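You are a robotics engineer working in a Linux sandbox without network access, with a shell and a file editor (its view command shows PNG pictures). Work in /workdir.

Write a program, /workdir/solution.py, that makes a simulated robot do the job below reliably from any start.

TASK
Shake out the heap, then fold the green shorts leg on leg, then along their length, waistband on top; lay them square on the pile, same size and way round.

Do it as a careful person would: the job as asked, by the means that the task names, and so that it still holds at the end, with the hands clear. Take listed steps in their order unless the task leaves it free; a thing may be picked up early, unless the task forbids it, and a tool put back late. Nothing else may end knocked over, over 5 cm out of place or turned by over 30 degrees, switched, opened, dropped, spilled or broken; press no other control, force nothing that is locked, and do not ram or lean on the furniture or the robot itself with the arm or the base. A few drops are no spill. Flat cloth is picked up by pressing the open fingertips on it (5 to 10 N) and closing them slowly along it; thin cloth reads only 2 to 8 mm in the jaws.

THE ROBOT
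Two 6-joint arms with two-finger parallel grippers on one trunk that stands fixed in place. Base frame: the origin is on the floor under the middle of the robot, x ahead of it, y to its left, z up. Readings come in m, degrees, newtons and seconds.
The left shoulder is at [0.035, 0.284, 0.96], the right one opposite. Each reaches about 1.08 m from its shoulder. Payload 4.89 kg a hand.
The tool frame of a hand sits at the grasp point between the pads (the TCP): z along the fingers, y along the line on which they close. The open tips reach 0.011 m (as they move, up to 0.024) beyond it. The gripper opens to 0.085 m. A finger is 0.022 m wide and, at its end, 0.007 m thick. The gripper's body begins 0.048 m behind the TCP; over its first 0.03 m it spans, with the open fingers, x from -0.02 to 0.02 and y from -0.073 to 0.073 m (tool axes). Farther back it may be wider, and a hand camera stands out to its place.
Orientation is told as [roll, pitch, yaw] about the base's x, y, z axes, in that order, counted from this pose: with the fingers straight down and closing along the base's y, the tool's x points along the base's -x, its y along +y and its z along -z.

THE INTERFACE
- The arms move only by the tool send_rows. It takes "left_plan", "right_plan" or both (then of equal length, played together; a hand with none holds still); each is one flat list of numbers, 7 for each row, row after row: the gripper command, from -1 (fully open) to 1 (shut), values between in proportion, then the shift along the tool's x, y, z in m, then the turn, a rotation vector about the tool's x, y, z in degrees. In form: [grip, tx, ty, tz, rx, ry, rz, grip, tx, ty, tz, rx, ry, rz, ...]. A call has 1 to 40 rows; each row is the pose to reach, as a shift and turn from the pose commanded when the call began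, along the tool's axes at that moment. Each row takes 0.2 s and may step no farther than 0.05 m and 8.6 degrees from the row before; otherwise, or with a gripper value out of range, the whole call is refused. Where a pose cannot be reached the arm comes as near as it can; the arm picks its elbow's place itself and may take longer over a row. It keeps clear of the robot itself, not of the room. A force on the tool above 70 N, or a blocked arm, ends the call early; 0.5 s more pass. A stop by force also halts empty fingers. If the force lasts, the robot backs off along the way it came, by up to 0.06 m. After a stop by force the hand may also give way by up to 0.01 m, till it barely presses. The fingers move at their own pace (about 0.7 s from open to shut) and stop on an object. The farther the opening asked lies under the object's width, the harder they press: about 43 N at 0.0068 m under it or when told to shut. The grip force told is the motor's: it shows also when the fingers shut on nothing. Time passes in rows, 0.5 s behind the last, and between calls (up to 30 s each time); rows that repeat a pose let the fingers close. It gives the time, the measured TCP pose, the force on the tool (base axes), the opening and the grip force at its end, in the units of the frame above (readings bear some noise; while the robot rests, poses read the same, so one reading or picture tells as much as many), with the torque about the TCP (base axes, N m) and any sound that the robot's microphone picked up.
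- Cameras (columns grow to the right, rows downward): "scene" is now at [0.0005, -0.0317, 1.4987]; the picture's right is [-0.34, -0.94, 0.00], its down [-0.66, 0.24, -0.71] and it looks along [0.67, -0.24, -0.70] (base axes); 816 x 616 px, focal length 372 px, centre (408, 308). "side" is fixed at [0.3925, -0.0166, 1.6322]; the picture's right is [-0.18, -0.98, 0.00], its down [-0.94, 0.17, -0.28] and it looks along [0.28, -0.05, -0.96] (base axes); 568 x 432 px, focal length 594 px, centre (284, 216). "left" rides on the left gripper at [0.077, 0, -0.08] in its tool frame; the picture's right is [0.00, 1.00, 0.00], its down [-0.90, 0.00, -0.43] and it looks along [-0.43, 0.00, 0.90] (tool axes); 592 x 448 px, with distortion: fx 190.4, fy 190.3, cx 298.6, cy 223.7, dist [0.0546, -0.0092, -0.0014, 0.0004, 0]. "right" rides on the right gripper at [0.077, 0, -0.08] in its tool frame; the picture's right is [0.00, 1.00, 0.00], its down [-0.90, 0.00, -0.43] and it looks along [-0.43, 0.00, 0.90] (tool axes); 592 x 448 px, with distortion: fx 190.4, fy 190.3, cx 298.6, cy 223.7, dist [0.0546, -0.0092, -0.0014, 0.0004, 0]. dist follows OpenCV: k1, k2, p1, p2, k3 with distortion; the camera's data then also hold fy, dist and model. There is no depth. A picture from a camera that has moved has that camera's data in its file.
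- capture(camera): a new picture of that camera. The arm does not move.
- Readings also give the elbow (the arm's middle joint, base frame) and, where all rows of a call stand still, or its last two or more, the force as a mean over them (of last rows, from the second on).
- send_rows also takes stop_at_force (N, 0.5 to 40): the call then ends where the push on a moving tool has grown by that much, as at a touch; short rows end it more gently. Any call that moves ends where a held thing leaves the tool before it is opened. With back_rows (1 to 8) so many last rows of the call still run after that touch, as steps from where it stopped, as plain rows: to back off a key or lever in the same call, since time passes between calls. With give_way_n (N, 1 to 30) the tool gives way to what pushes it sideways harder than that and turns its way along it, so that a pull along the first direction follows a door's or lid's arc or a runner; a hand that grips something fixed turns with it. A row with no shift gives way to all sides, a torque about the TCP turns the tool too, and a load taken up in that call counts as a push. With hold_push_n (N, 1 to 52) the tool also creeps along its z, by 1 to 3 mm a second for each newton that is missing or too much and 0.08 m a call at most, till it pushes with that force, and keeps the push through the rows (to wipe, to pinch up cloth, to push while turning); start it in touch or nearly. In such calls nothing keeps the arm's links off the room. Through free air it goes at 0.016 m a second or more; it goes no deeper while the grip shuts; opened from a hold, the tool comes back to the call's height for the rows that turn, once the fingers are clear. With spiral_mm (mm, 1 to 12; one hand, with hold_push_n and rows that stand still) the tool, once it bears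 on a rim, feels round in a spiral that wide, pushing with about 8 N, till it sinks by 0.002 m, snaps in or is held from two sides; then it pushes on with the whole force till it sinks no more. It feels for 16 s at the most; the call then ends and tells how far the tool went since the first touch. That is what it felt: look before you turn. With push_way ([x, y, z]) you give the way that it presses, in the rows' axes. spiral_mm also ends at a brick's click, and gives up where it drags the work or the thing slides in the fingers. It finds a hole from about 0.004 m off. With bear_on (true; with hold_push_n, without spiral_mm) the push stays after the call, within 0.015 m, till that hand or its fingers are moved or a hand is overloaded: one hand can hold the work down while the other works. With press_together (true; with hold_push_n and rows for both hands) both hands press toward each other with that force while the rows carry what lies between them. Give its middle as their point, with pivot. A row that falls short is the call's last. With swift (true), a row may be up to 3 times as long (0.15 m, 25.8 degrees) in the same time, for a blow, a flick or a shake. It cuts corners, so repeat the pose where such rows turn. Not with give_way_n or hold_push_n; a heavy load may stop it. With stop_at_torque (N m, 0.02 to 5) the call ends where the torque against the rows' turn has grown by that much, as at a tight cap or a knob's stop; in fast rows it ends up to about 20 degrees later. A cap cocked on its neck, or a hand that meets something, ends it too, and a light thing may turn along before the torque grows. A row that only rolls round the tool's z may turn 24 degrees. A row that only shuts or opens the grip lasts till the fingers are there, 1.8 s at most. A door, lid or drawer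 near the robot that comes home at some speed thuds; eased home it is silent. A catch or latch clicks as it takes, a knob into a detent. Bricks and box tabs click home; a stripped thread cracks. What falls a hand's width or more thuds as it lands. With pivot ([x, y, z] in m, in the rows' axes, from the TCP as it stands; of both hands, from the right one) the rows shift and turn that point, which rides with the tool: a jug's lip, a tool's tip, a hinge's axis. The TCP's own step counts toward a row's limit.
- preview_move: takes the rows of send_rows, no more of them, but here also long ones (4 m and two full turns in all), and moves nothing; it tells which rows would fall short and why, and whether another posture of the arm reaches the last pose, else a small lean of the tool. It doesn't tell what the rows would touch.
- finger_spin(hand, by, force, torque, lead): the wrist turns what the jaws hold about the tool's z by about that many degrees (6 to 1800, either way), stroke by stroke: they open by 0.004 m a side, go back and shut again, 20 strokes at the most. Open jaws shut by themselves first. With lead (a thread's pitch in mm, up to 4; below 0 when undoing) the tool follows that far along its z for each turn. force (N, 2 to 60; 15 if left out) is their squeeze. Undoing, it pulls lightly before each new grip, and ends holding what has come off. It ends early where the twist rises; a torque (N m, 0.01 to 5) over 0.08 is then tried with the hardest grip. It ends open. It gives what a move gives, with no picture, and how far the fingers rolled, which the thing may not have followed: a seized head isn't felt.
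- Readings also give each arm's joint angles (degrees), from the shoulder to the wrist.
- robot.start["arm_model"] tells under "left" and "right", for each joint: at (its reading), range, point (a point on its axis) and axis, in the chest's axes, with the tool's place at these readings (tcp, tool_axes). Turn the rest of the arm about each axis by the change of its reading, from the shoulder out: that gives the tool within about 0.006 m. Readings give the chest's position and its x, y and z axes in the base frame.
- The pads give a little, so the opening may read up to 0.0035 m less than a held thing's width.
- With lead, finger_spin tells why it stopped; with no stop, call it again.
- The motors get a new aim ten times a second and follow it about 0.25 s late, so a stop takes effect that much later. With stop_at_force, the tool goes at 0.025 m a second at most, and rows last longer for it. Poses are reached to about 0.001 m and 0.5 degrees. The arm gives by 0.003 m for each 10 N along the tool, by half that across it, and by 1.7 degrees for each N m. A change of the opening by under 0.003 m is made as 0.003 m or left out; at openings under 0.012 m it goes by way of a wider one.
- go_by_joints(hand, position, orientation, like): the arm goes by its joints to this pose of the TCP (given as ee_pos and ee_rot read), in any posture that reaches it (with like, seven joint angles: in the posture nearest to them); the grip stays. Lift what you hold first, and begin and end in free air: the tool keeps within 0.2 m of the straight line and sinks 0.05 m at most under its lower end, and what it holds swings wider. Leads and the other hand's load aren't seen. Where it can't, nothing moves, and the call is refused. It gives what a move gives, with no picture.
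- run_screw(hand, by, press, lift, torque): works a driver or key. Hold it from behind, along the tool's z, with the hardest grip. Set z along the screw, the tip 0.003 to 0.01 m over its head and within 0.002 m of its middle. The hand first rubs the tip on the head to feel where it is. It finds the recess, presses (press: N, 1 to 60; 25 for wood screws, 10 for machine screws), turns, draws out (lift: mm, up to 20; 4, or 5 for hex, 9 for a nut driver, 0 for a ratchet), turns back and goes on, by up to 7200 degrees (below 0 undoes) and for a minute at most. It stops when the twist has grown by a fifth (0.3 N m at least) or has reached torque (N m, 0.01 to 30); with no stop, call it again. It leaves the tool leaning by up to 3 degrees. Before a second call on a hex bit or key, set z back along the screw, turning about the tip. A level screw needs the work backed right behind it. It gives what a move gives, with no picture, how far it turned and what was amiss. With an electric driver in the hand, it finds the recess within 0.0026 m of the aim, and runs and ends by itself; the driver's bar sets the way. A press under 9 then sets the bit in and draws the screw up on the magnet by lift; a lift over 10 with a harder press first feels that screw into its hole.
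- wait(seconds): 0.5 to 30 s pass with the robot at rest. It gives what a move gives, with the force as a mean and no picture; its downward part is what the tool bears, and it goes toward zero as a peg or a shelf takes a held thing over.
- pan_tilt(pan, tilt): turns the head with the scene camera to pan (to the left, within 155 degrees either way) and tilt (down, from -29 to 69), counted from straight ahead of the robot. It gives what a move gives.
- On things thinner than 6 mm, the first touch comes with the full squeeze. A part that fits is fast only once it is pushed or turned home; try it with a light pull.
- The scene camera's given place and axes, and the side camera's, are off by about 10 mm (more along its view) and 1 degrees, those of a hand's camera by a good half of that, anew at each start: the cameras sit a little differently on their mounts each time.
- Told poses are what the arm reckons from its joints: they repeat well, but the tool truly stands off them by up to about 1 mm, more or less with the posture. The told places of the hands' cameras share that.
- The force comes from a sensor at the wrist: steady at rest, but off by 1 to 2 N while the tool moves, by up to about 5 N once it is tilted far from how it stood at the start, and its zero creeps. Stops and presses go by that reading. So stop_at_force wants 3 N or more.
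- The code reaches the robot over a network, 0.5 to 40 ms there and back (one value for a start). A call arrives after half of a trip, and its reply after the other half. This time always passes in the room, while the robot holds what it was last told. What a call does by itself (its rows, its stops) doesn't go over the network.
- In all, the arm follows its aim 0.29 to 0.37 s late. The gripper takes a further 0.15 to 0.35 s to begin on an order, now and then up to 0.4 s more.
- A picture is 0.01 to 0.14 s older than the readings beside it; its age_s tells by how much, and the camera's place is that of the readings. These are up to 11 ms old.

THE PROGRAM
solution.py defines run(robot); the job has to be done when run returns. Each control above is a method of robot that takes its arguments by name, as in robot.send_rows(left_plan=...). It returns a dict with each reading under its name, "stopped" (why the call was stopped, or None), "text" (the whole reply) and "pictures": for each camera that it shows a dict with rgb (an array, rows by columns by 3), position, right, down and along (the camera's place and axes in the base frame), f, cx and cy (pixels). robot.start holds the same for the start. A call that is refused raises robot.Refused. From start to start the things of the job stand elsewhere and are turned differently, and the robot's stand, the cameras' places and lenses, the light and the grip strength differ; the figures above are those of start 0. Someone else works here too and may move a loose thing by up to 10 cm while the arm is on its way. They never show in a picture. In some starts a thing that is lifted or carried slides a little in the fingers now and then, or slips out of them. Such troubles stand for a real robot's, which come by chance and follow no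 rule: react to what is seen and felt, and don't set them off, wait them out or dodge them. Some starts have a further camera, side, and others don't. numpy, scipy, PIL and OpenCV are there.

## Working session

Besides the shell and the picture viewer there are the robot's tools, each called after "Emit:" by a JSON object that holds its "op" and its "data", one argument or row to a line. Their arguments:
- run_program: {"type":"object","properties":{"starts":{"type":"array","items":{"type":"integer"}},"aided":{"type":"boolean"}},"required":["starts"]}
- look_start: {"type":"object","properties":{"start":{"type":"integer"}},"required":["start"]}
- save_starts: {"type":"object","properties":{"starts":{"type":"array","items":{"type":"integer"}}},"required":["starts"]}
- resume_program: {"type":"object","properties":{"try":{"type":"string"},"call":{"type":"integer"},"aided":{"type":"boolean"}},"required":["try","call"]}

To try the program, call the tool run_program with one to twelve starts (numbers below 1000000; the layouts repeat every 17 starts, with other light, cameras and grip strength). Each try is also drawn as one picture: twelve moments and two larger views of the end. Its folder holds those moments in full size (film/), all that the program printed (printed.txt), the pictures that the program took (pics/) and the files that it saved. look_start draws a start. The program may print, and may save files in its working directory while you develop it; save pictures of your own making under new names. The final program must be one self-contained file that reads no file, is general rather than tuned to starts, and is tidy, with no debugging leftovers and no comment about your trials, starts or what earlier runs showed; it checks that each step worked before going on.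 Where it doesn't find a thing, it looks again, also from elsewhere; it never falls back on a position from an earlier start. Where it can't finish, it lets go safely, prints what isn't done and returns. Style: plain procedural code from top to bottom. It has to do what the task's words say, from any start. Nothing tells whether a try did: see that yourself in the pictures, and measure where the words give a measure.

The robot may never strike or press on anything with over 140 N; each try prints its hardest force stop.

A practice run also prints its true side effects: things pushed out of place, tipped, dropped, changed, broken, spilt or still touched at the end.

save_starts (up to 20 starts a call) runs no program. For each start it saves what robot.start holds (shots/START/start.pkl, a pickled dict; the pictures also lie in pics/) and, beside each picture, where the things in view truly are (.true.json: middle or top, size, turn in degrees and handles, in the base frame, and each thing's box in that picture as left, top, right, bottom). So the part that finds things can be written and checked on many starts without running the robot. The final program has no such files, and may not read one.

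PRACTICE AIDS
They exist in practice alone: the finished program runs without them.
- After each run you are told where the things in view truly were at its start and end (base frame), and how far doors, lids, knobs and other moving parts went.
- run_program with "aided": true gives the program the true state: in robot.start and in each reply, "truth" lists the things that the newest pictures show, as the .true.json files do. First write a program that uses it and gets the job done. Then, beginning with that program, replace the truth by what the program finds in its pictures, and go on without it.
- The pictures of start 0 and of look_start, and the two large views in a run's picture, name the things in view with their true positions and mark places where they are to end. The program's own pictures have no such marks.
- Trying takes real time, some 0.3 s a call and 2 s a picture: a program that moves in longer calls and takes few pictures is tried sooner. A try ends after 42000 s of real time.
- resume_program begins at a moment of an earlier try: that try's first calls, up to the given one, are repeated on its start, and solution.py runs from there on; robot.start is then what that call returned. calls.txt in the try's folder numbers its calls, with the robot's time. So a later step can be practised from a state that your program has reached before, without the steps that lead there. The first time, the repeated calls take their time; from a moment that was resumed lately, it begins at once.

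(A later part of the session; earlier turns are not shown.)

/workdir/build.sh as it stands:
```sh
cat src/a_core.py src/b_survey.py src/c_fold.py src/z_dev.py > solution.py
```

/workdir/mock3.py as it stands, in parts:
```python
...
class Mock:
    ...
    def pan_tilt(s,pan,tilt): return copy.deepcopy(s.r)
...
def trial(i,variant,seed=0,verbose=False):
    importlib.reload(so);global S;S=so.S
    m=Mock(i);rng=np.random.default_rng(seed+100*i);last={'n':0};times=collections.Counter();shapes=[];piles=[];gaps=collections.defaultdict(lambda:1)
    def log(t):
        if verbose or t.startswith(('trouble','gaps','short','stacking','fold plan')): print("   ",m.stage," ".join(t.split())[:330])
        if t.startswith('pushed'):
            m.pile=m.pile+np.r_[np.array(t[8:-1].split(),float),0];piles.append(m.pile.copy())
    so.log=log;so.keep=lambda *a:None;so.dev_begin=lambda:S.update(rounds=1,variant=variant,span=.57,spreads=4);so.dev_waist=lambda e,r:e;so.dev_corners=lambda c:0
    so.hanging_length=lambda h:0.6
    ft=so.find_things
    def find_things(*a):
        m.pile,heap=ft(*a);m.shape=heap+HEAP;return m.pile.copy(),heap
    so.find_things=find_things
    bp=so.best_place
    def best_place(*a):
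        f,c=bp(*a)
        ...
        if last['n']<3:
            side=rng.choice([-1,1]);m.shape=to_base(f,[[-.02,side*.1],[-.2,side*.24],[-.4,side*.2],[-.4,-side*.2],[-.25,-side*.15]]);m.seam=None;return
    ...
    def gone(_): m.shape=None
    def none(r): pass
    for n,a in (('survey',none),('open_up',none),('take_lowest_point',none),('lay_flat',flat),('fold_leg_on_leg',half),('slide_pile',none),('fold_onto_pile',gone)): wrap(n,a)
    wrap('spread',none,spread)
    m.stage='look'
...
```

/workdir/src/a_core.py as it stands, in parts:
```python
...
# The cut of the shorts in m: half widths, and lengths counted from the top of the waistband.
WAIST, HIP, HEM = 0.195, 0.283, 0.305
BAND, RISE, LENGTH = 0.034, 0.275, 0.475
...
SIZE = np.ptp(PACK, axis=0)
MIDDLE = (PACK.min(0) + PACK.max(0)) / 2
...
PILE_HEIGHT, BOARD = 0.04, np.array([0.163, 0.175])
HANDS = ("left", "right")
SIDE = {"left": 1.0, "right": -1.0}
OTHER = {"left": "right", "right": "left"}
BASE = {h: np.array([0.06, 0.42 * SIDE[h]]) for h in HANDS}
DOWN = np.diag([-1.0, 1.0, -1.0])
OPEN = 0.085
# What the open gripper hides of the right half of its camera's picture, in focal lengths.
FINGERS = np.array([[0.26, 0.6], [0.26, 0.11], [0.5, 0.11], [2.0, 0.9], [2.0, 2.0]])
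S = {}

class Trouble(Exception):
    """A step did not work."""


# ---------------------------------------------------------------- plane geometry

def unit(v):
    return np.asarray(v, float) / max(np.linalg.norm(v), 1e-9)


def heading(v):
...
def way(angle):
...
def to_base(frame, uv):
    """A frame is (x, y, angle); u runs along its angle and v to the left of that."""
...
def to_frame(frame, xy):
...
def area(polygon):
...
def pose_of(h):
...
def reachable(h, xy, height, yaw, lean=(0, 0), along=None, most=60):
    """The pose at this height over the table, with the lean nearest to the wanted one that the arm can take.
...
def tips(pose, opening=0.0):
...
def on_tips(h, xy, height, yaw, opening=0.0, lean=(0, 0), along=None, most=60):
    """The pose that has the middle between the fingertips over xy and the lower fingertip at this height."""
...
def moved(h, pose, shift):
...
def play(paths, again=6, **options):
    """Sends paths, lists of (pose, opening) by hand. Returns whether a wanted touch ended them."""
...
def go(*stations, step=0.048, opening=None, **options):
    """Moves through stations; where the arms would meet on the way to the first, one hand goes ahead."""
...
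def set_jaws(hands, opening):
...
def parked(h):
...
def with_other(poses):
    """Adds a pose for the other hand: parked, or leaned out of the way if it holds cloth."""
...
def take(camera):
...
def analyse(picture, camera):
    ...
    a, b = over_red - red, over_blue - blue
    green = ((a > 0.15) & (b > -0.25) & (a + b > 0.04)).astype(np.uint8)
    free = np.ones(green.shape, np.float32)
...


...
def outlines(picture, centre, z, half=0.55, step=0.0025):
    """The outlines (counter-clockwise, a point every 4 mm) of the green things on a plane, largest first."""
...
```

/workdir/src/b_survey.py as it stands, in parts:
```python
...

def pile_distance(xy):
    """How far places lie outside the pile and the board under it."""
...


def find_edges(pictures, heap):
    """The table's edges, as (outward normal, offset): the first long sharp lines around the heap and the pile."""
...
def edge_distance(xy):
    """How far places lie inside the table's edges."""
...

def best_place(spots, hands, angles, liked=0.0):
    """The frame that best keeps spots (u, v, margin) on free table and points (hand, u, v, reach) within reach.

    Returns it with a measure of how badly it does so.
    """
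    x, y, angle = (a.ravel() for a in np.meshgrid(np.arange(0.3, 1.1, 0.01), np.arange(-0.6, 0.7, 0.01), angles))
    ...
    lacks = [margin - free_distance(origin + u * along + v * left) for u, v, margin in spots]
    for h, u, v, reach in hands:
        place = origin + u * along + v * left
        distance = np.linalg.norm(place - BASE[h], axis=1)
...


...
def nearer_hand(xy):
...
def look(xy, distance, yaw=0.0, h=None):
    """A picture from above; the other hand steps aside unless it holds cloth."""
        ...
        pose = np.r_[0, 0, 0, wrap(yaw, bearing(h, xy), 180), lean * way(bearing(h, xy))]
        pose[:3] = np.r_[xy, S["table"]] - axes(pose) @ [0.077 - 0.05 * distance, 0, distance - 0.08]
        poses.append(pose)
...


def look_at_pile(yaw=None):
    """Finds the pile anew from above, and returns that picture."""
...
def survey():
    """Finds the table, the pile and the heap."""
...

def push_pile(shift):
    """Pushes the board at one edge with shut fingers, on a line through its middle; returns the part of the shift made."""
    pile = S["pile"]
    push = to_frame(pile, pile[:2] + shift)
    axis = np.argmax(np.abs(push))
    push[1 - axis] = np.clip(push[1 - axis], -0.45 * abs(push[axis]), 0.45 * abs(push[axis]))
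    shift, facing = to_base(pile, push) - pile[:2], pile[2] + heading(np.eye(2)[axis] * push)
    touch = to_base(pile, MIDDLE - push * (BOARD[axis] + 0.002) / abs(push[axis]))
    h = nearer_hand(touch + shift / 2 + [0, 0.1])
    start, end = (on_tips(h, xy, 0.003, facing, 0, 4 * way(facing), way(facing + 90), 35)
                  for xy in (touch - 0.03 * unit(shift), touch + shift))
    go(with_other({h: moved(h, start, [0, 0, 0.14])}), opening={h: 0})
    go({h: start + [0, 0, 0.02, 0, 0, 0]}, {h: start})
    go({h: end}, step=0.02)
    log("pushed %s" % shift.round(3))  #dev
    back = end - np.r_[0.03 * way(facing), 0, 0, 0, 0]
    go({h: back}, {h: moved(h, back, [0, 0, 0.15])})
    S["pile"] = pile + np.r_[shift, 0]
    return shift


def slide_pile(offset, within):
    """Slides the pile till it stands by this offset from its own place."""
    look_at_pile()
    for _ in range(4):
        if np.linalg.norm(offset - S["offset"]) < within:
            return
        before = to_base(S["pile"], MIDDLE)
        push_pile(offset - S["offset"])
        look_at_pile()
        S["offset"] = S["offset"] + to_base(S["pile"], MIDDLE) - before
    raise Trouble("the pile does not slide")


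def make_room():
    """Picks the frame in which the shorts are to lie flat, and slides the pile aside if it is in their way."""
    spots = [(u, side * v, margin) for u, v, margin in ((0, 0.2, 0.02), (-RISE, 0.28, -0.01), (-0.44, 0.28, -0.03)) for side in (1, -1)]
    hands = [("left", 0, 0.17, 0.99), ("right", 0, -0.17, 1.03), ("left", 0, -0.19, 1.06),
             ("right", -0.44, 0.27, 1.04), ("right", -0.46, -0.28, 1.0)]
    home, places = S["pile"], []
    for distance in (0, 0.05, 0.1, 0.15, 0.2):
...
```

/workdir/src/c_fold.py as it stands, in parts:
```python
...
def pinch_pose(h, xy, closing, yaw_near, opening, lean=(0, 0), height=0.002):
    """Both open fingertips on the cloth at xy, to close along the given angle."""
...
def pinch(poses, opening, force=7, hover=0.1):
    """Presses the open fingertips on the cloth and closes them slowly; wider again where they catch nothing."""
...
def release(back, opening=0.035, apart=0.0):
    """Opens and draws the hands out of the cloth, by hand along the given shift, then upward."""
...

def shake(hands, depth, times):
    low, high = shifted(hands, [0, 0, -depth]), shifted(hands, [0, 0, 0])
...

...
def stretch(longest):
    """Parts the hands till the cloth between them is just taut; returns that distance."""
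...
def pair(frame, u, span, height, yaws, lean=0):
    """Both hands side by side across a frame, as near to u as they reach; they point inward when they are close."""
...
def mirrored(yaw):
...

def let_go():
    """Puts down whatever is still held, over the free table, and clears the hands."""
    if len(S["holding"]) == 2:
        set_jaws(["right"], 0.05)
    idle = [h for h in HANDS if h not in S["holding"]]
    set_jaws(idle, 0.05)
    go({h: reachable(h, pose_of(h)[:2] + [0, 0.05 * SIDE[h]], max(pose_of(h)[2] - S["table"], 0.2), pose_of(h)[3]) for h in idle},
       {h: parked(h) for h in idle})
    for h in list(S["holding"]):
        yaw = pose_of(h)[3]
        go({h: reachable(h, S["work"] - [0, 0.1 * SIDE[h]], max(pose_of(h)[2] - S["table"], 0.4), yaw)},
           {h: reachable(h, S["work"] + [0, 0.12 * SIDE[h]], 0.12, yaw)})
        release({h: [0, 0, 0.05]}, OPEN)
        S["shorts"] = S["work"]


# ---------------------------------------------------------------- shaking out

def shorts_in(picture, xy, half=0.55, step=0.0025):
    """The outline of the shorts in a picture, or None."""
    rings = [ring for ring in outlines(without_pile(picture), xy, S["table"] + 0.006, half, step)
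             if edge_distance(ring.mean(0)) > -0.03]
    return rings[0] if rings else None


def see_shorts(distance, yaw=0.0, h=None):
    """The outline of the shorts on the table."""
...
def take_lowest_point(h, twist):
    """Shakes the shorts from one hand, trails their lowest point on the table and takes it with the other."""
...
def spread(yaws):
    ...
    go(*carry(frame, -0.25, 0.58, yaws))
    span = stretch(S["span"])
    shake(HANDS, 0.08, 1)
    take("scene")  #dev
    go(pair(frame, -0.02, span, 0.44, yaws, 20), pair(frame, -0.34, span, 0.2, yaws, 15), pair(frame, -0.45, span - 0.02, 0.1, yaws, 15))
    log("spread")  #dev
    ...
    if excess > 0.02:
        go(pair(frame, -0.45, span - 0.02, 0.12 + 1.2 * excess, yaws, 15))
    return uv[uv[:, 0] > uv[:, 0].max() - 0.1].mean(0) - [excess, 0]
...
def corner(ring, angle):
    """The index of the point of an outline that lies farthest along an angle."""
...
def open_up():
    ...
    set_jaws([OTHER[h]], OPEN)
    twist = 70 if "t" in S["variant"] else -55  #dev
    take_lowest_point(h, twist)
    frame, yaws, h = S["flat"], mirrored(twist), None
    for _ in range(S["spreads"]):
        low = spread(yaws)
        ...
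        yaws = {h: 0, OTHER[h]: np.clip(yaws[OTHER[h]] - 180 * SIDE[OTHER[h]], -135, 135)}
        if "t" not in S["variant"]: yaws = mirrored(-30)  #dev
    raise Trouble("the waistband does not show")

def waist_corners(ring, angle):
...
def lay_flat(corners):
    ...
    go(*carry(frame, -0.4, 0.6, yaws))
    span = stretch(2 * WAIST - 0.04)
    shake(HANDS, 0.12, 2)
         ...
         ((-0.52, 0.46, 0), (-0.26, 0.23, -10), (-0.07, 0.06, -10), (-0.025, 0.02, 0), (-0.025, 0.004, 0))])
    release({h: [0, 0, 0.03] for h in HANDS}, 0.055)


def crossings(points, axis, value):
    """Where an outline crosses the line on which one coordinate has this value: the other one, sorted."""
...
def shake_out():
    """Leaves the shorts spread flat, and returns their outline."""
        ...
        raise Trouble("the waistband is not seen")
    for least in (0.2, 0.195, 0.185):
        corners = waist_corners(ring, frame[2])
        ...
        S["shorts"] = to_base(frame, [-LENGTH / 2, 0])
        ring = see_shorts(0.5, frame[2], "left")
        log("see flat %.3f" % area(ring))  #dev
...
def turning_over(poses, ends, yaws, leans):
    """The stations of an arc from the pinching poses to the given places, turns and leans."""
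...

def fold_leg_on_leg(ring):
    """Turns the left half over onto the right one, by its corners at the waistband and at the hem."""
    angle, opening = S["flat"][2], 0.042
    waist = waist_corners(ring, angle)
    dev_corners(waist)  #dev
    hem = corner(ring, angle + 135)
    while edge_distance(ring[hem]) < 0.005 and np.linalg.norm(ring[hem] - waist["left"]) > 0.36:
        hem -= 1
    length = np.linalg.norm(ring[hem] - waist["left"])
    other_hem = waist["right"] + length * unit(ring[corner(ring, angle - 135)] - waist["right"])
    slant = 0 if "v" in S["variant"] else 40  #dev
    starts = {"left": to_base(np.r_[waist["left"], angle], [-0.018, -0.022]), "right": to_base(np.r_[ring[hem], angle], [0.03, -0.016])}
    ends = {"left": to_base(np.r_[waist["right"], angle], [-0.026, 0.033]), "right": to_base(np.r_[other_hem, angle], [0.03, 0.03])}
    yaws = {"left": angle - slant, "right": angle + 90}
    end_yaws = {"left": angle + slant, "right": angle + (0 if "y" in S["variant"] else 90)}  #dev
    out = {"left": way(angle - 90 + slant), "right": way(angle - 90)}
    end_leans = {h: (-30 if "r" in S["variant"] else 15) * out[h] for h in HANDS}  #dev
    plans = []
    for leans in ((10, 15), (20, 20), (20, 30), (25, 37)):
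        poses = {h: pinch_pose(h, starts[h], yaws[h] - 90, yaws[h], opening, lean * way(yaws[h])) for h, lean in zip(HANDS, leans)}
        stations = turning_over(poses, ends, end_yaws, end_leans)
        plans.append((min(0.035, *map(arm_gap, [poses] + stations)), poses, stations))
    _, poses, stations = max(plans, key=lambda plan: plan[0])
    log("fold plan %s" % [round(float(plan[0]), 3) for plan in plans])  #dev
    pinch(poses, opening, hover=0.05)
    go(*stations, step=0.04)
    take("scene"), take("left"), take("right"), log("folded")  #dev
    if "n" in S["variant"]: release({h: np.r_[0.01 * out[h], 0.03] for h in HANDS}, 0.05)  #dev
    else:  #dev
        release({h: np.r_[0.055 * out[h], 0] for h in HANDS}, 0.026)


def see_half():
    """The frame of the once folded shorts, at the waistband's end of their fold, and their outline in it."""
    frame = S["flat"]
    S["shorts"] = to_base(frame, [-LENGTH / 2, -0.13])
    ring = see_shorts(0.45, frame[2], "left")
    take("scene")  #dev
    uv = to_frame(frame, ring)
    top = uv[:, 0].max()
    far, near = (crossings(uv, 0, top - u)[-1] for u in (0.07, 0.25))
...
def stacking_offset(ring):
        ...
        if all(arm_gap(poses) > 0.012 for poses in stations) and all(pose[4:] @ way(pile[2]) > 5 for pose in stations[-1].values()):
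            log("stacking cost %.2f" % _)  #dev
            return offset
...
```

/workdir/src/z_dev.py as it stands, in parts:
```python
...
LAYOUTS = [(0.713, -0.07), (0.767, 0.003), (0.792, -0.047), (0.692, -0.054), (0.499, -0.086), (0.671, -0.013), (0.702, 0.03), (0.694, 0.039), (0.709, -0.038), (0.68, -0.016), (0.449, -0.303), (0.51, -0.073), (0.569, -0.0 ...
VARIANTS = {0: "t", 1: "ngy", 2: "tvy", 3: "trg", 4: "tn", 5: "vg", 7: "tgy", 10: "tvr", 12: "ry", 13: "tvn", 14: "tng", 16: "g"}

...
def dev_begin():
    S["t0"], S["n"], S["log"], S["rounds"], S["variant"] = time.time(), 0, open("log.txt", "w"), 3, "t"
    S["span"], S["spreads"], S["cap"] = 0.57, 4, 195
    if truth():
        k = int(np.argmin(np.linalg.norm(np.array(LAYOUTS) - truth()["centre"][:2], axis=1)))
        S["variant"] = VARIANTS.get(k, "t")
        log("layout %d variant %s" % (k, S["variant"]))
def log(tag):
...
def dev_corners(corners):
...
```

View /workdir/tmp/b.png

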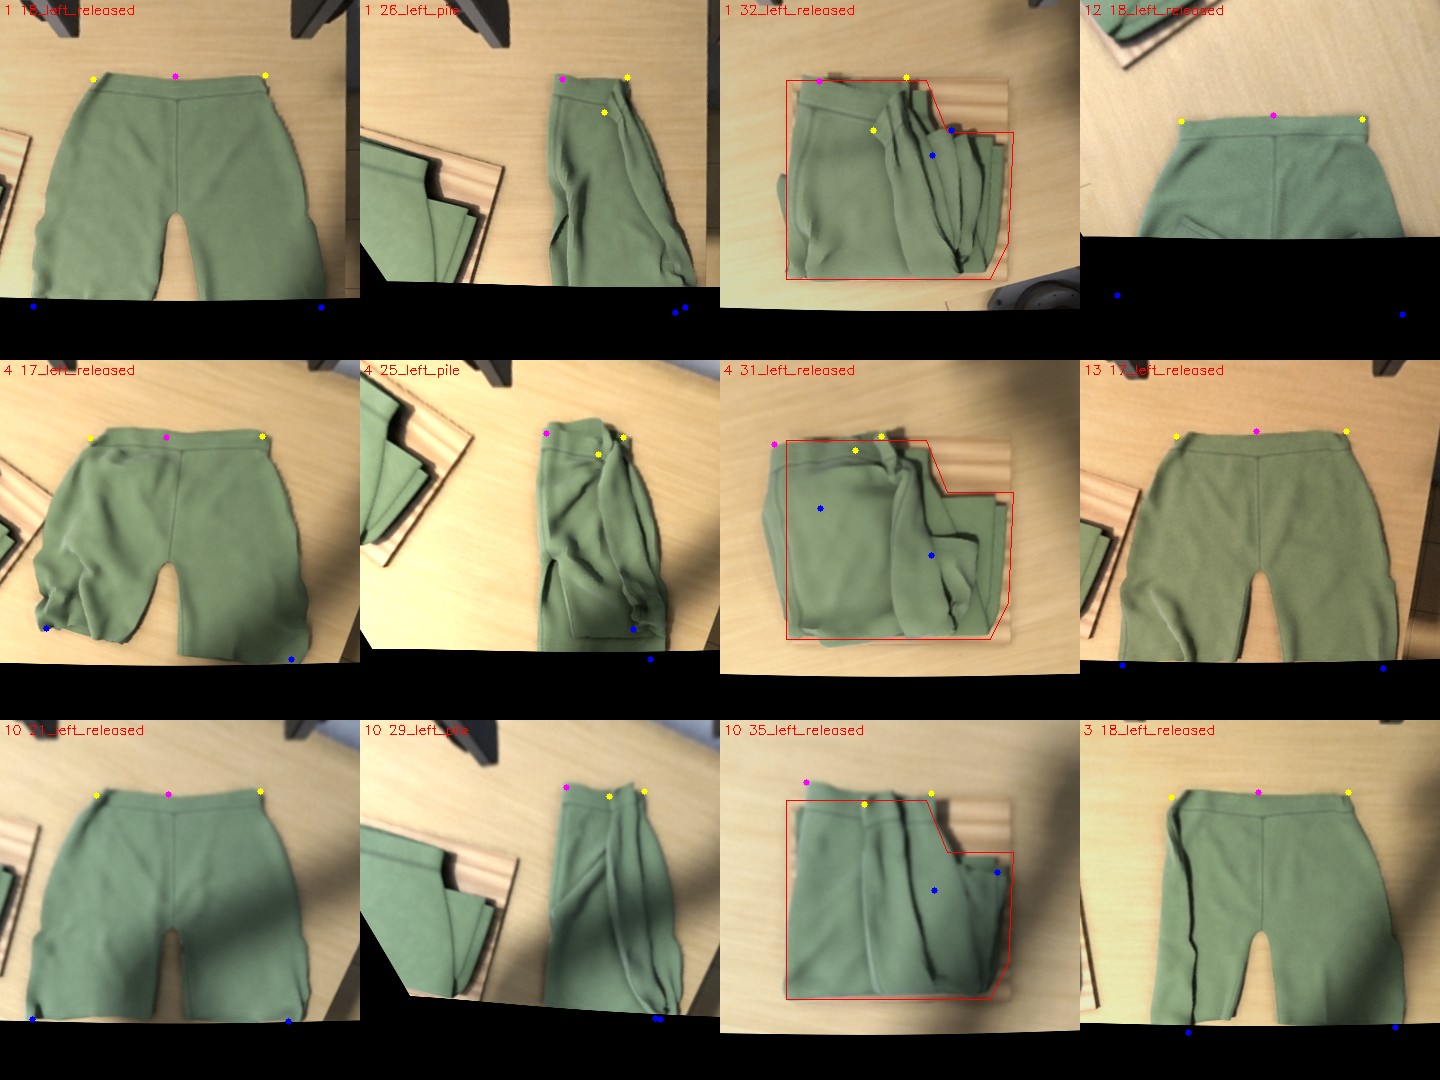

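View /workdir/tmp/a.png

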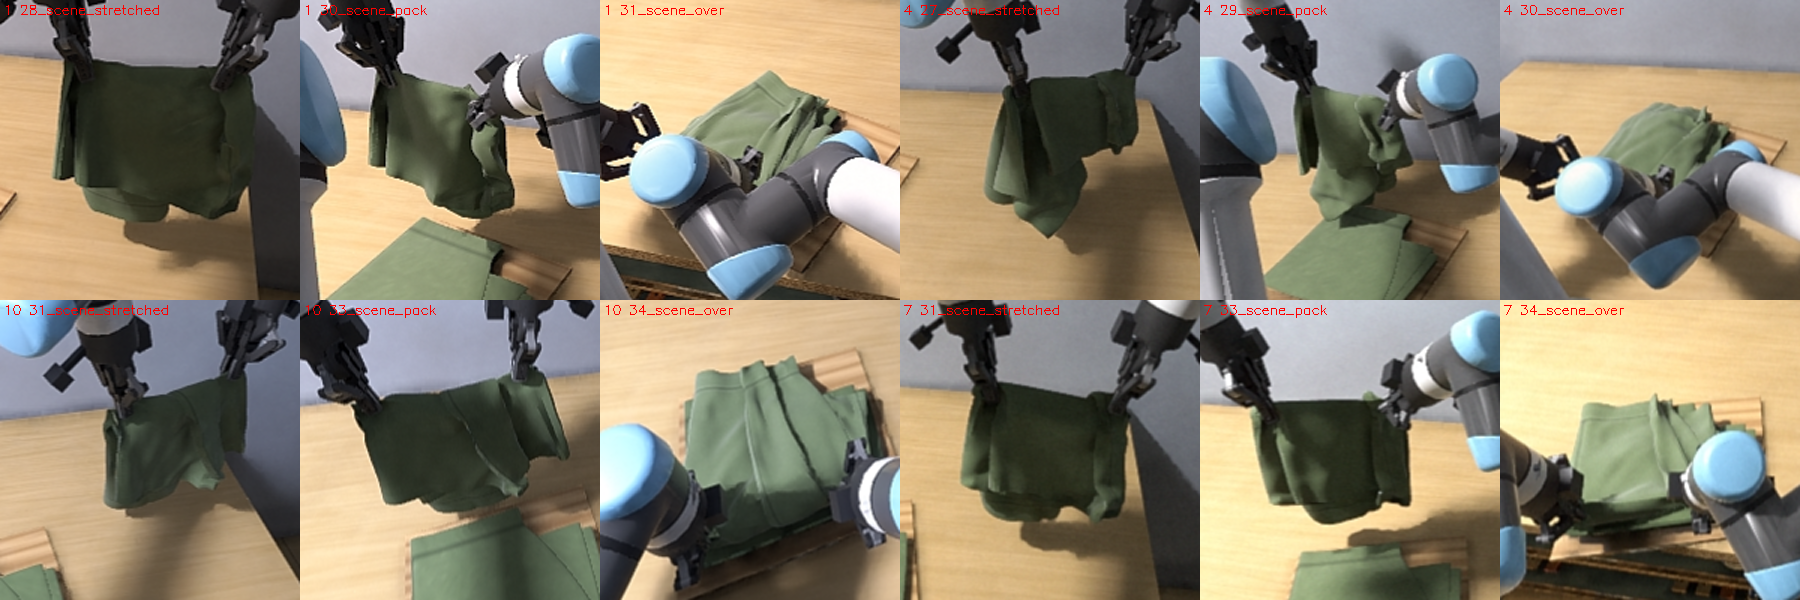

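```bash
cd /workdir; cp -r src tmp/src016; python - <<'EOF'
import re
def sub(path, old, new, count=1):
    s=open(path).read()
    assert s.count(old)>=1,(path,old)
    open(path,'w').write(s.replace(old,new,count))
def cut(path, a, b, new):
    s=open(path).read();i=s.index(a);k=s.index(b,i) if b else len(s)
    open(path,'w').write(s[:i]+new+s[k:])
A,B,C,Z='src/a_core.py','src/b_survey.py','src/c_fold.py','src/z_dev.py'
sub(A,'WAIST, HIP, HEM = 0.195, 0.283, 0.305','WAIST, HIP = 0.184, 0.27')
sub(A,'green = ((a > 0.15) & (b > -0.25) & (a + b > 0.04)).astype(np.uint8)','green = ((a > 0.15) & (b > -0.25) & (a + b > 0.04) & (rgb[..., 0] < 235)).astype(np.uint8)')
sub(A,'OPEN = 0.085\n','OPEN = 0.085\n# Until the first of these times (s) a flaw is a reason to start over; after the second no new attempt begins.\nFUSSY, PATIENCE = 560, 800\n')
sub(A,'''    """A step did not work."""
''','''    """A step did not work."""


def demand(good, flaw):
    if not good and S["reading"]["time"] < FUSSY:
        raise Trouble(flaw)
    if not good:
        print("Not quite done:", flaw)
''')
cut(B,'def pile_distance','def find_edges','''def pile_distance(xy, pile=None):
    """How far places lie outside the pile and the board under it."""
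    beyond = np.abs(to_frame(S["pile"] if pile is None else pile, xy) - MIDDLE) - BOARD
    return np.linalg.norm(np.maximum(beyond, 0), axis=-1) + np.minimum(beyond.max(-1), 0)


''')
sub(B,'def best_place(spots, hands, angles, liked=0.0):','def best_place(spots, hands, angles, liked, later=None):')
sub(B,'''    Returns it with a measure of how badly it does so.
''','''    Its axis also keeps clear of a later place of the pile. Returns it with a measure of how badly it does so.
''')
sub(B,'''    for h, u, v, reach in hands:
        place = origin''','''    if later is not None:
        lacks += [2 * (0.01 - pile_distance(origin + u * along, later)) for u in np.linspace(-LENGTH, 0, 5)]
    for h, u, v, reach in hands:
        place = origin''')
sub(B,'[0.077 - 0.05 * distance, 0, distance - 0.08]','[0.077 - 0.1 * distance, 0, distance - 0.08]')
cut(B,'def push_pile',None,'''def push_pile(shift):
    """Pushes the board at one edge with shut fingers, on a line through its middle, and notes how far it went."""
    pile = S["pile"]
    push = to_frame(pile, pile[:2] + shift)
    axis = np.argmax(np.abs(push))
    push[1 - axis] = np.clip(push[1 - axis], -0.45 * abs(push[axis]), 0.45 * abs(push[axis]))
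    shift, facing = to_base(pile, push) - pile[:2], pile[2] + heading(np.eye(2)[axis] * push)
    touch = to_base(pile, MIDDLE - push * (BOARD[axis] + 0.002) / abs(push[axis]))
    spots = touch - 0.03 * unit(shift), touch + shift
    nearer = nearer_hand(touch + shift / 2 + [0, 0.1])
    for h in (nearer, OTHER[nearer]):
        start, end = (on_tips(h, xy, 0.003, facing, 0, 4 * way(facing), way(facing + 90), 45) for xy in spots)
        if np.abs(np.array([tips(start)[:2], tips(end)[:2]]) - spots).max() < 0.012:
            break
    else:
        raise Trouble("the edge of the pile is out of reach")
    go(with_other({h: moved(h, start, [0, 0, 0.14])}), opening={h: 0})
    go({h: start + [0, 0, 0.075, 0, 0, 0]})
    if go({h: start}, stop_at_force=10) and pose_of(h)[2] > start[2] + 0.005:
        raise Trouble("something lies beside the pile")
    go({h: end}, step=0.02)
    log("pushed %s" % shift.round(3))  #dev
    back = end - np.r_[0.03 * way(facing), 0, 0, 0, 0]
    go({h: back}, {h: moved(h, back, [0, 0, 0.15])})
    S["pile"] = pile + np.r_[shift, 0]
    look_at_pile()
    S["offset"] = S["offset"] + to_base(S["pile"], MIDDLE) - to_base(pile, MIDDLE)


def slide_pile(offset, within):
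    """Slides the pile till it stands by this offset from its own place."""
    look_at_pile()
    for _ in range(4):
        if np.linalg.norm(offset - S["offset"]) < within:
            return
        push_pile(offset - S["offset"])
    raise Trouble("the pile does not slide")


def laying(pile, span):
    """The stations that lay the shorts on the pile from their second fold, the waistband far away."""
    frame = np.r_[to_base(pile, [0, -0.045 - span / 2]), pile[2]]
    return [pair(frame, u, span, PILE_HEIGHT + height, mirrored(-90), lean) for u, height, lean in
            ((0.28, 0.29, 0), (0.285, 0.245, 10), (0.165, 0.14, 20), (0.065, 0.05, 30), (0.03, 0.012, 30))]


def stacking_shift(ring=None):
    """The least shift of the pile after which both hands reach over all of it, clear of an outline."""
    far_edge = to_base(S["pile"], MIDDLE + [BOARD[0] + 0.03, -0.15])
    may_pull = np.linalg.norm(far_edge - BASE["left"]) < 0.88
    places = []
    for u in np.arange(-7 * may_pull, 14) * 0.02:
        for v in np.arange(-28, 1) * 0.02:
            pile = np.r_[to_base(S["pile"], [u, v]), S["pile"][2]]
            overhang = -edge_distance(to_base(pile, MIDDLE + BOARD * [[-1, -1], [-1, 1], [1, -1], [1, 1]])).min()
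            gap = 1.0 if ring is None else pile_distance(ring, pile).min()
            reach = np.linalg.norm(to_base(pile, [0.285, -0.265]) - BASE["right"])
            if reach < 1.06 and overhang < 0.09:
                cost = abs(v) + abs(u) + 3 * max(reach - 1.02, 0) + 10 * max(0.015 - gap, 0) + 0.3 * bool(u or v)
                places.append((cost, pile))
    for cost, pile in sorted(places, key=lambda place: place[0]):
        stations = laying(pile, 0.22)
        stations.append({h: pose + np.r_[-0.04 * way(pile[2]), 0.025, 0, 0, 0] for h, pose in stations[-1].items()})
        shift = pile[:2] - S["pile"][:2]
        if (min(map(arm_gap, stations)) > (0.025 if shift.any() else 0.008)
                and all(pose[4:] @ way(pile[2]) > 5 for pose in stations[-1].values())):
            log("stacking cost %.2f %s" % (cost, to_frame(S["pile"], pile[:2]).round(2)))  #dev
            return shift
    raise Trouble("the pile is out of reach")


def bring_pile_near(ring):
    look_at_pile()
    for _ in range(5):
        shift = stacking_shift(ring)
        if not shift.any():
            return
        push_pile(shift)
    raise Trouble("the pile does not come within reach")


def make_room():
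    """Picks the frame in which the shorts are to lie flat, and how far the pile has to go aside for them."""
    spots = [(u, side * v, margin) for u, v, margin in ((0, 0.2, 0.02), (-RISE, 0.28, -0.01), (-0.44, 0.28, -0.03)) for side in (1, -1)]
    hands = [("left", 0, 0.17, 0.99), ("right", 0, -0.17, 1.03), ("left", 0, -0.19, 1.06),
             ("right", -0.44, 0.27, 1.04), ("right", -0.46, -0.28, 1.0)]
    home, places = S["pile"], []
    later = home + np.r_[stacking_shift(), 0]
    for distance in (0, 0.05, 0.1, 0.15, 0.2):
        offset = distance * way(home[2] + 90)
        S["pile"] = home + np.r_[offset, 0]
        frame, cost = best_place(spots, hands, np.arange(-30, 26, 5), 7, later)
        if not distance or np.linalg.norm(to_base(S["pile"], [MIDDLE[0], 0.06]) - BASE["left"]) < 0.98:
            places.append((cost + (distance > 0) + 4 * distance, frame, offset))
    log("places %s" % [(round(float(c), 1), f.round(2).tolist()) for c, f, _ in places])  #dev
    _, S["flat"], S["aside"] = min(places, key=lambda place: place[0])
    S["pile"], S["work"] = home, to_base(S["flat"], [-0.2, 0])
    S["reading"] = S["robot"].pan_tilt(pan=float(heading(S["work"])), tilt=36)
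''')
cut(C,'def let_go','# ---------------------------------------------------------------- shaking out','''def let_go():
    """Clears the hands; what they still hold is laid out on the side of the work place that is far from the pile."""
    if len(S["holding"]) == 2:
        set_jaws(["right"], 0.05)
    idle = [h for h in HANDS if h not in S["holding"]]
    set_jaws(idle, 0.05)
    go({h: reachable(h, pose_of(h)[:2] + [0, 0.05 * SIDE[h]], max(pose_of(h)[2] - S["table"], 0.2), pose_of(h)[3]) for h in idle},
       {h: parked(h) for h in idle})
    for h in list(S["holding"]):
        frame, now = S["flat"], pose_of(h)
        height = max(now[2] - S["table"], 0.5)
        go({h: reachable(h, now[:2], height, now[3])}, {h: reachable(h, to_base(frame, [-0.05, -0.1]), height, frame[2])},
           {h: reachable(h, to_base(frame, [-0.3, -0.1]), 0.08, frame[2])})
        release({h: [0, 0, 0.05]}, OPEN)
        S["shorts"] = to_base(frame, [-0.17, -0.1])


def take_off_pile():
    S["stacked"] = False
    spot = to_base(S["pile"], [0.07, -0.12])
    pinch({"left": pinch_pose("left", spot, S["pile"][2], S["pile"][2] - 90, 0.06, height=PILE_HEIGHT + 0.015)}, 0.06)
    let_go()


''')
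sub(C,'span = stretch(S["span"])','span = stretch(0.57)')
sub(C,'''    go(pair(frame, -0.02, span, 0.44, yaws, 20), pair(frame, -0.34, span, 0.2, yaws, 15), pair(frame, -0.45, span - 0.02, 0.1, yaws, 15))''',
'''    go(pair(frame, 0.01, span, 0.42, yaws, 20), pair(frame, -0.25, span, 0.2, yaws, 15), pair(frame, -0.35, span - 0.02, 0.11, yaws, 15))''')
sub(C,'go(pair(frame, -0.45, span - 0.02, 0.12 + 1.2 * excess, yaws, 15))','go(pair(frame, -0.35, span - 0.02, 0.12 + 1.2 * excess, yaws, 15))')
sub(C,'''    twist = 70 if "t" in S["variant"] else -55  #dev
    take_lowest_point(h, twist)
    frame, yaws, h = S["flat"], mirrored(twist), None
    for _ in range(S["spreads"]):''','''    take_lowest_point(h, 70)
    frame, yaws, h = S["flat"], mirrored(70), None
    for _ in range(4):''')
sub(C,'''        if "t" not in S["variant"]: yaws = mirrored(-30)  #dev
''','')
sub(C,'span = stretch(2 * WAIST - 0.04)','span = stretch(2 * WAIST - 0.018)')
sub(C,'''    release({h: [0, 0, 0.03] for h in HANDS}, 0.055)
''','''    if "u" in S["variant"]:  #dev
        smooth_out({h: frame[2] + 50 * SIDE[h] for h in HANDS})
    release({h: [0, 0, 0.03] for h in HANDS}, 0.055 if "u" not in S["variant"] else 0.044)
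''')
sub(C,'''def shake(hands, depth, times):''','''def smooth_out(outward):
    """Undoes a pinch: the inner fingertips stay on the cloth while the outer ones stroke its corners flat."""
    paths = {}
    for h, angle in outward.items():
        now = pose_of(h)
        paths[h] = [(on_tips(h, tips(now)[:2] + gap / 2 * way(angle), 0.002, now[3], gap, now[4:]), gap)
                    for gap in (0.004, 0.014, 0.024, 0.034, 0.044)]
    S["holding"] -= set(outward)
    play(paths)
    log("smoothed")  #dev


def shake(hands, depth, times):''')
sub(C,'''    for least in (0.2, 0.195, 0.185):''','''    for least in (0.208, 0.2, 0.19):''')
sub(C,'ring = see_shorts(0.5, frame[2], "left")','ring = see_shorts(0.56, frame[2], "left")')
cut(C,'def fold_leg_on_leg',None,'''def fold_leg_on_leg(ring):
    """Turns the left half over onto the right one, by its corners at the waistband and at the hem.

    The pinched edge arrives doubled back; the opened fingers stroke it outward.
    """
    angle, opening = S["flat"][2], 0.042
    if "s" in S["variant"]: opening = 0.035  #dev
    waist = waist_corners(ring, angle)
    dev_corners(waist)  #dev
    hem = corner(ring, angle + 135)
    while edge_distance(ring[hem]) < 0.005 and np.linalg.norm(ring[hem] - waist["left"]) > 0.36:
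        hem -= 1
    length = np.linalg.norm(ring[hem] - waist["left"])
    other_hem = waist["right"] + length * unit(ring[corner(ring, angle - 135)] - waist["right"])
    starts = {"left": to_base(np.r_[waist["left"], angle], [-0.018, -0.022]), "right": to_base(np.r_[ring[hem], angle], [0.03, -0.016])}
    ends = {"left": to_base(np.r_[waist["right"], angle], [-0.026, 0.048]), "right": to_base(np.r_[other_hem, angle], [0.03, 0.05])}
    yaws = {"left": angle - 40, "right": angle + 90}
    end_yaws = {"left": angle + 40, "right": angle + 90}
    out = {"left": way(angle - 50), "right": way(angle - 90)}
    end_leans = {h: (-30 if "r" in S["variant"] else 15) * out[h] for h in HANDS}  #dev
    plans = []
    for leans in ((10, 15), (20, 20), (20, 30), (25, 37)):
        poses = {h: pinch_pose(h, starts[h], yaws[h] - 90, yaws[h], opening, lean * way(yaws[h])) for h, lean in zip(HANDS, leans)}
        stations = turning_over(poses, ends, end_yaws, end_leans)
        plans.append((min(0.035, *map(arm_gap, [poses] + stations)), poses, stations))
    _, poses, stations = max(plans, key=lambda plan: plan[0])
    log("fold plan %s" % [round(float(plan[0]), 3) for plan in plans])  #dev
    pinch(poses, opening, hover=0.05)
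    go(*stations, step=0.04)
    take("scene"), log("folded")  #dev
    release({h: np.r_[0.06 * out[h], 0] for h in HANDS}, 0.026)


def see_half():
    """The frame of the once folded shorts, at the waistband's end of their fold, and their outline in it."""
    frame = S["flat"]
    S["shorts"] = to_base(frame, [-LENGTH / 2, -0.13])
    ring = see_shorts(0.53, frame[2], "left")
    take("scene")  #dev
    uv = to_frame(frame, ring)
    top = uv[:, 0].max()
    far, near = (crossings(uv, 0, top - u)[-1] for u in (0.07, 0.25))
    frame = np.r_[to_base(frame, [top - 0.07, far]), frame[2] + heading([0.18, far - near])]
    uv = to_frame(frame, ring)
    frame[:2] = to_base(frame, [np.mean([crossings(uv, 1, v)[-1] for v in (-0.04, -0.09, -0.14)]), 0])
    uv = to_frame(frame, ring)
    widths = np.array([np.ptp(crossings(uv, 0, u)) for u in (-0.04, -RISE, -0.38)])
    log("see half %s %s %s %.3f" % (widths.round(3), uv.min(0).round(3), uv.max(0).round(3), area(ring)))  #dev
    if np.abs(widths - [WAIST, HIP, HIP + 0.015]).max() > 0.06:
        raise Trouble("the legs do not lie on each other")
    return frame, uv


def fold_onto_pile(frame, uv, flat):
    """Lifts the shorts across their crotch, so that waist and legs hang together, and lays them on the pile.

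    The right hand keeps inside the outline that the shorts had when flat, so that it takes the lower half too.
    """
    edge, fold = crossings(uv, 0, 0.02 - RISE)[[0, -1]]
    lower_edge = crossings(to_frame(frame, flat), 0, 0.02 - RISE)[0]
    sides = np.array([np.clip(lower_edge + 0.018, edge + 0.025, edge + 0.05), fold - 0.03])
    log("sides %s edge %.3f lower %.3f" % (sides.round(3), edge, lower_edge))  #dev
    span, yaws = np.ptp(sides), mirrored(-90)
    line = np.r_[to_base(frame, [-RISE, sides.mean()]), frame[2]]
    poses = pair(line, 0, span, 0.02, yaws)
    pinch({h: pinch_pose(h, tips(poses[h])[:2], line[2], poses[h][3], 0.072, poses[h][4:], 0.004) for h in HANDS}, 0.072, 10)
    go(pair(line, 0, span, 0.34, yaws), step=0.035)
    span = stretch(span + 0.012)
    take("scene"), log("pack up")  #dev
    stations = laying(S["pile"], span)
    go(stations[0], step=0.035)
    S["stacked"] = True
    go(*stations[1:], step=0.03)
    take("scene"), log("on pile")  #dev
    release({h: np.r_[-0.04 * way(S["pile"][2]), 0.025] for h in HANDS}, 0.045, 0.1)


def check_stack():
    """Sees that the shorts do not stick out over the pile."""
    middle = to_base(S["pile"], MIDDLE)
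    rings = outlines(look(middle, 0.45, S["pile"][2], "left"), middle, S["table"] + PILE_HEIGHT + 0.005)
    if not rings:
        raise Trouble("the pile is not seen")
    uv = to_frame(S["pile"], min(rings, key=lambda ring: np.linalg.norm(ring.mean(0) - middle)))
    take("scene"), log("see stacked %s %s" % (uv.min(0).round(3), uv.max(0).round(3)))  #dev
    demand((np.abs(uv - MIDDLE) - SIZE / 2).max() < 0.022, "the shorts stick out over the pile")


# ---------------------------------------------------------------- the job

def fold_and_stack():
    slide_pile(S["aside"], 0.03)
    flat = shake_out()
    fold_leg_on_leg(flat)
    bring_pile_near(to_base(*see_half()))
    fold_onto_pile(*see_half(), flat)
    check_stack()


def keep_trying():
    """Does the job; after a step that did not work, it starts over from the heap."""
    for attempt in range(10):
        try:
            if attempt:
                let_go()
            if S["stacked"]:
                take_off_pile()
            fold_and_stack()
            return
        except Trouble as trouble:
            log("trouble %s" % trouble)  #dev
            if S["reading"]["time"] > S["abort"]: raise  #dev
            if S["reading"]["time"] > PATIENCE:
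                raise
    raise Trouble("too many attempts failed")


def tidy_up():
    """Leaves the hands empty and the pile in its own place."""
    if S["holding"] or min(pose_of(h)[2] for h in HANDS) < S["table"] + 0.15:
        let_go()
    if S["offset"].any():
        slide_pile(np.zeros(2), 0.025)
    log("end offset %s" % S["offset"].round(3))  #dev


def run(robot):
    S.update({"robot": robot, "reading": robot.start, "holding": set(), "wood": {}, "tips": [], "table": 0.0, "stacked": False,
              "opening": {h: OPEN for h in HANDS}, "camera shift": np.zeros(2), "offset": np.zeros(2)})
    dev_begin()  #dev
    try:
        survey()
        make_room()
        keep_trying()
    except Trouble as trouble:
        print("Not done:", trouble)
    except Cap: return print("cap")  #dev
    try:
        tidy_up()
    except Trouble as trouble:
        set_jaws(HANDS, OPEN)
        print("Not tidied up:", trouble)
''')
sub(Z,'''S["t0"], S["n"], S["log"], S["rounds"], S["variant"] = time.time(), 0, open("log.txt", "w"), 3, "t"
    S["span"], S["spreads"], S["cap"] = 0.57, 4, 195''','''S["t0"], S["n"], S["log"], S["variant"] = time.time(), 0, open("log.txt", "w"), "ur"
    S["abort"], S["cap"] = 130, 215''')
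cut(Z,'VARIANTS =','\n\n\nclass','VARIANTS = {2: "ur", 14: "u", 16: "urs", 12: "us", 13: "r", 5: "ur", 6: "u", 8: "urs", 9: "s", 11: "r", 15: "u", 3: ""}')
sub(Z,'VARIANTS.get(k, "t")','VARIANTS.get(k, "ur")')
s=open('mock3.py').read()
s=s.replace("S.update(rounds=1,variant=variant,span=.57,spreads=4)","S.update(abort=0,variant=variant)").replace("('slide_pile',none),","('slide_pile',none),('bring_pile_near',none),")
s=s.replace("('trouble','gaps','short','stacking','fold plan')","('trouble','gaps','short','stacking')")
open('mock3.py','w').write(s)
EOF
sh build.sh; python mock3.py 0,1,2,3,4,5,6,7,8,9,10,11,12,13,14,15,16 ur 2>&1 | cut -c1-200 | sed 's/stacking cost//' | awk '/^    /{printf "%s |", $0; next}{print; }' | sed 's/  */ /g; s/bring_pile_near//g'
```

```text
 look 0.49 [-0.02 -0.16] |  0.49 [-0.02 -0.16] |  0.02 [0. 0.] |0 ur t 203 calls 98 [16, 14, 29, 32, 96, 20, 13, 15, 18] flat [0.92 0.1 5. ] aside 0.00 offset [0. 0.] gaps {}
 look 0.40 [-0. -0.1] |  0.56 [-0. -0.26] |  0.00 [0. 0.] |1 ur t 213 calls 104 [15, 24, 29, 33, 96, 20, 13, 16, 17] flat [0.95 0.16 0. ] aside 0.15 offset [0. 0.] gaps {'fold_ont': 0.05}
 look 0.09 [0. 0.] |  0.55 [-0. -0.24] |  0.00 [0. 0.] |2 ur t 215 calls 104 [16, 25, 29, 32, 96, 20, 13, 15, 17] flat [0.96 0.08 0. ] aside 0.20 offset [ 0. -0.] gaps {}
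 look 0.36 [-0.06 -0. ] |  0.56 [-0.08 -0.18] |  0.00 [0. 0.] |3 ur t 214 calls 104 [15, 24, 30, 32, 96, 20, 13, 15, 18] flat [0.94 0.08 0. ] aside 0.20 offset [ 0. -0.] gaps {'fold_leg': 0.05}
 look 0.48 [ 0.16 -0.02] |  0.48 [ 0.16 -0.02] |  0.00 [0. 0.] |4 ur t 205 calls 98 [16, 18, 30, 32, 95, 20, 13, 13, 18] flat [ 0.83 0.13 20. ] aside 0.00 offset [-0. 0.] gaps {'fold_ont': 0.03}
 look 0.44 [-0.02 -0.12] |  0.44 [-0.02 -0.12] |  0.00 [0. 0.] |5 ur t 202 calls 98 [15, 13, 29, 32, 96, 20, 13, 14, 18] flat [0.91 0.07 0. ] aside 0.00 offset [-0. 0.] gaps {}
Not done: the pile is out of reach
Traceback (most recent call last):
 File "/workdir/mock3.py", line 123, in <module>
 for vv in sys.argv[2].split(','): trial(i,vv,int(sys.argv[3]) if len(sys.argv)>3 else 0,len(sys.argv)>4) | ~~~~~^^^^^^^^^^^^^^^^^^^^^^^^^^^^^^^^^^^^^^^^^^^^^^^^^^^^^^^^^^^^^^^^^ | File "/workdir/mock3.py", line 111, in trial
```

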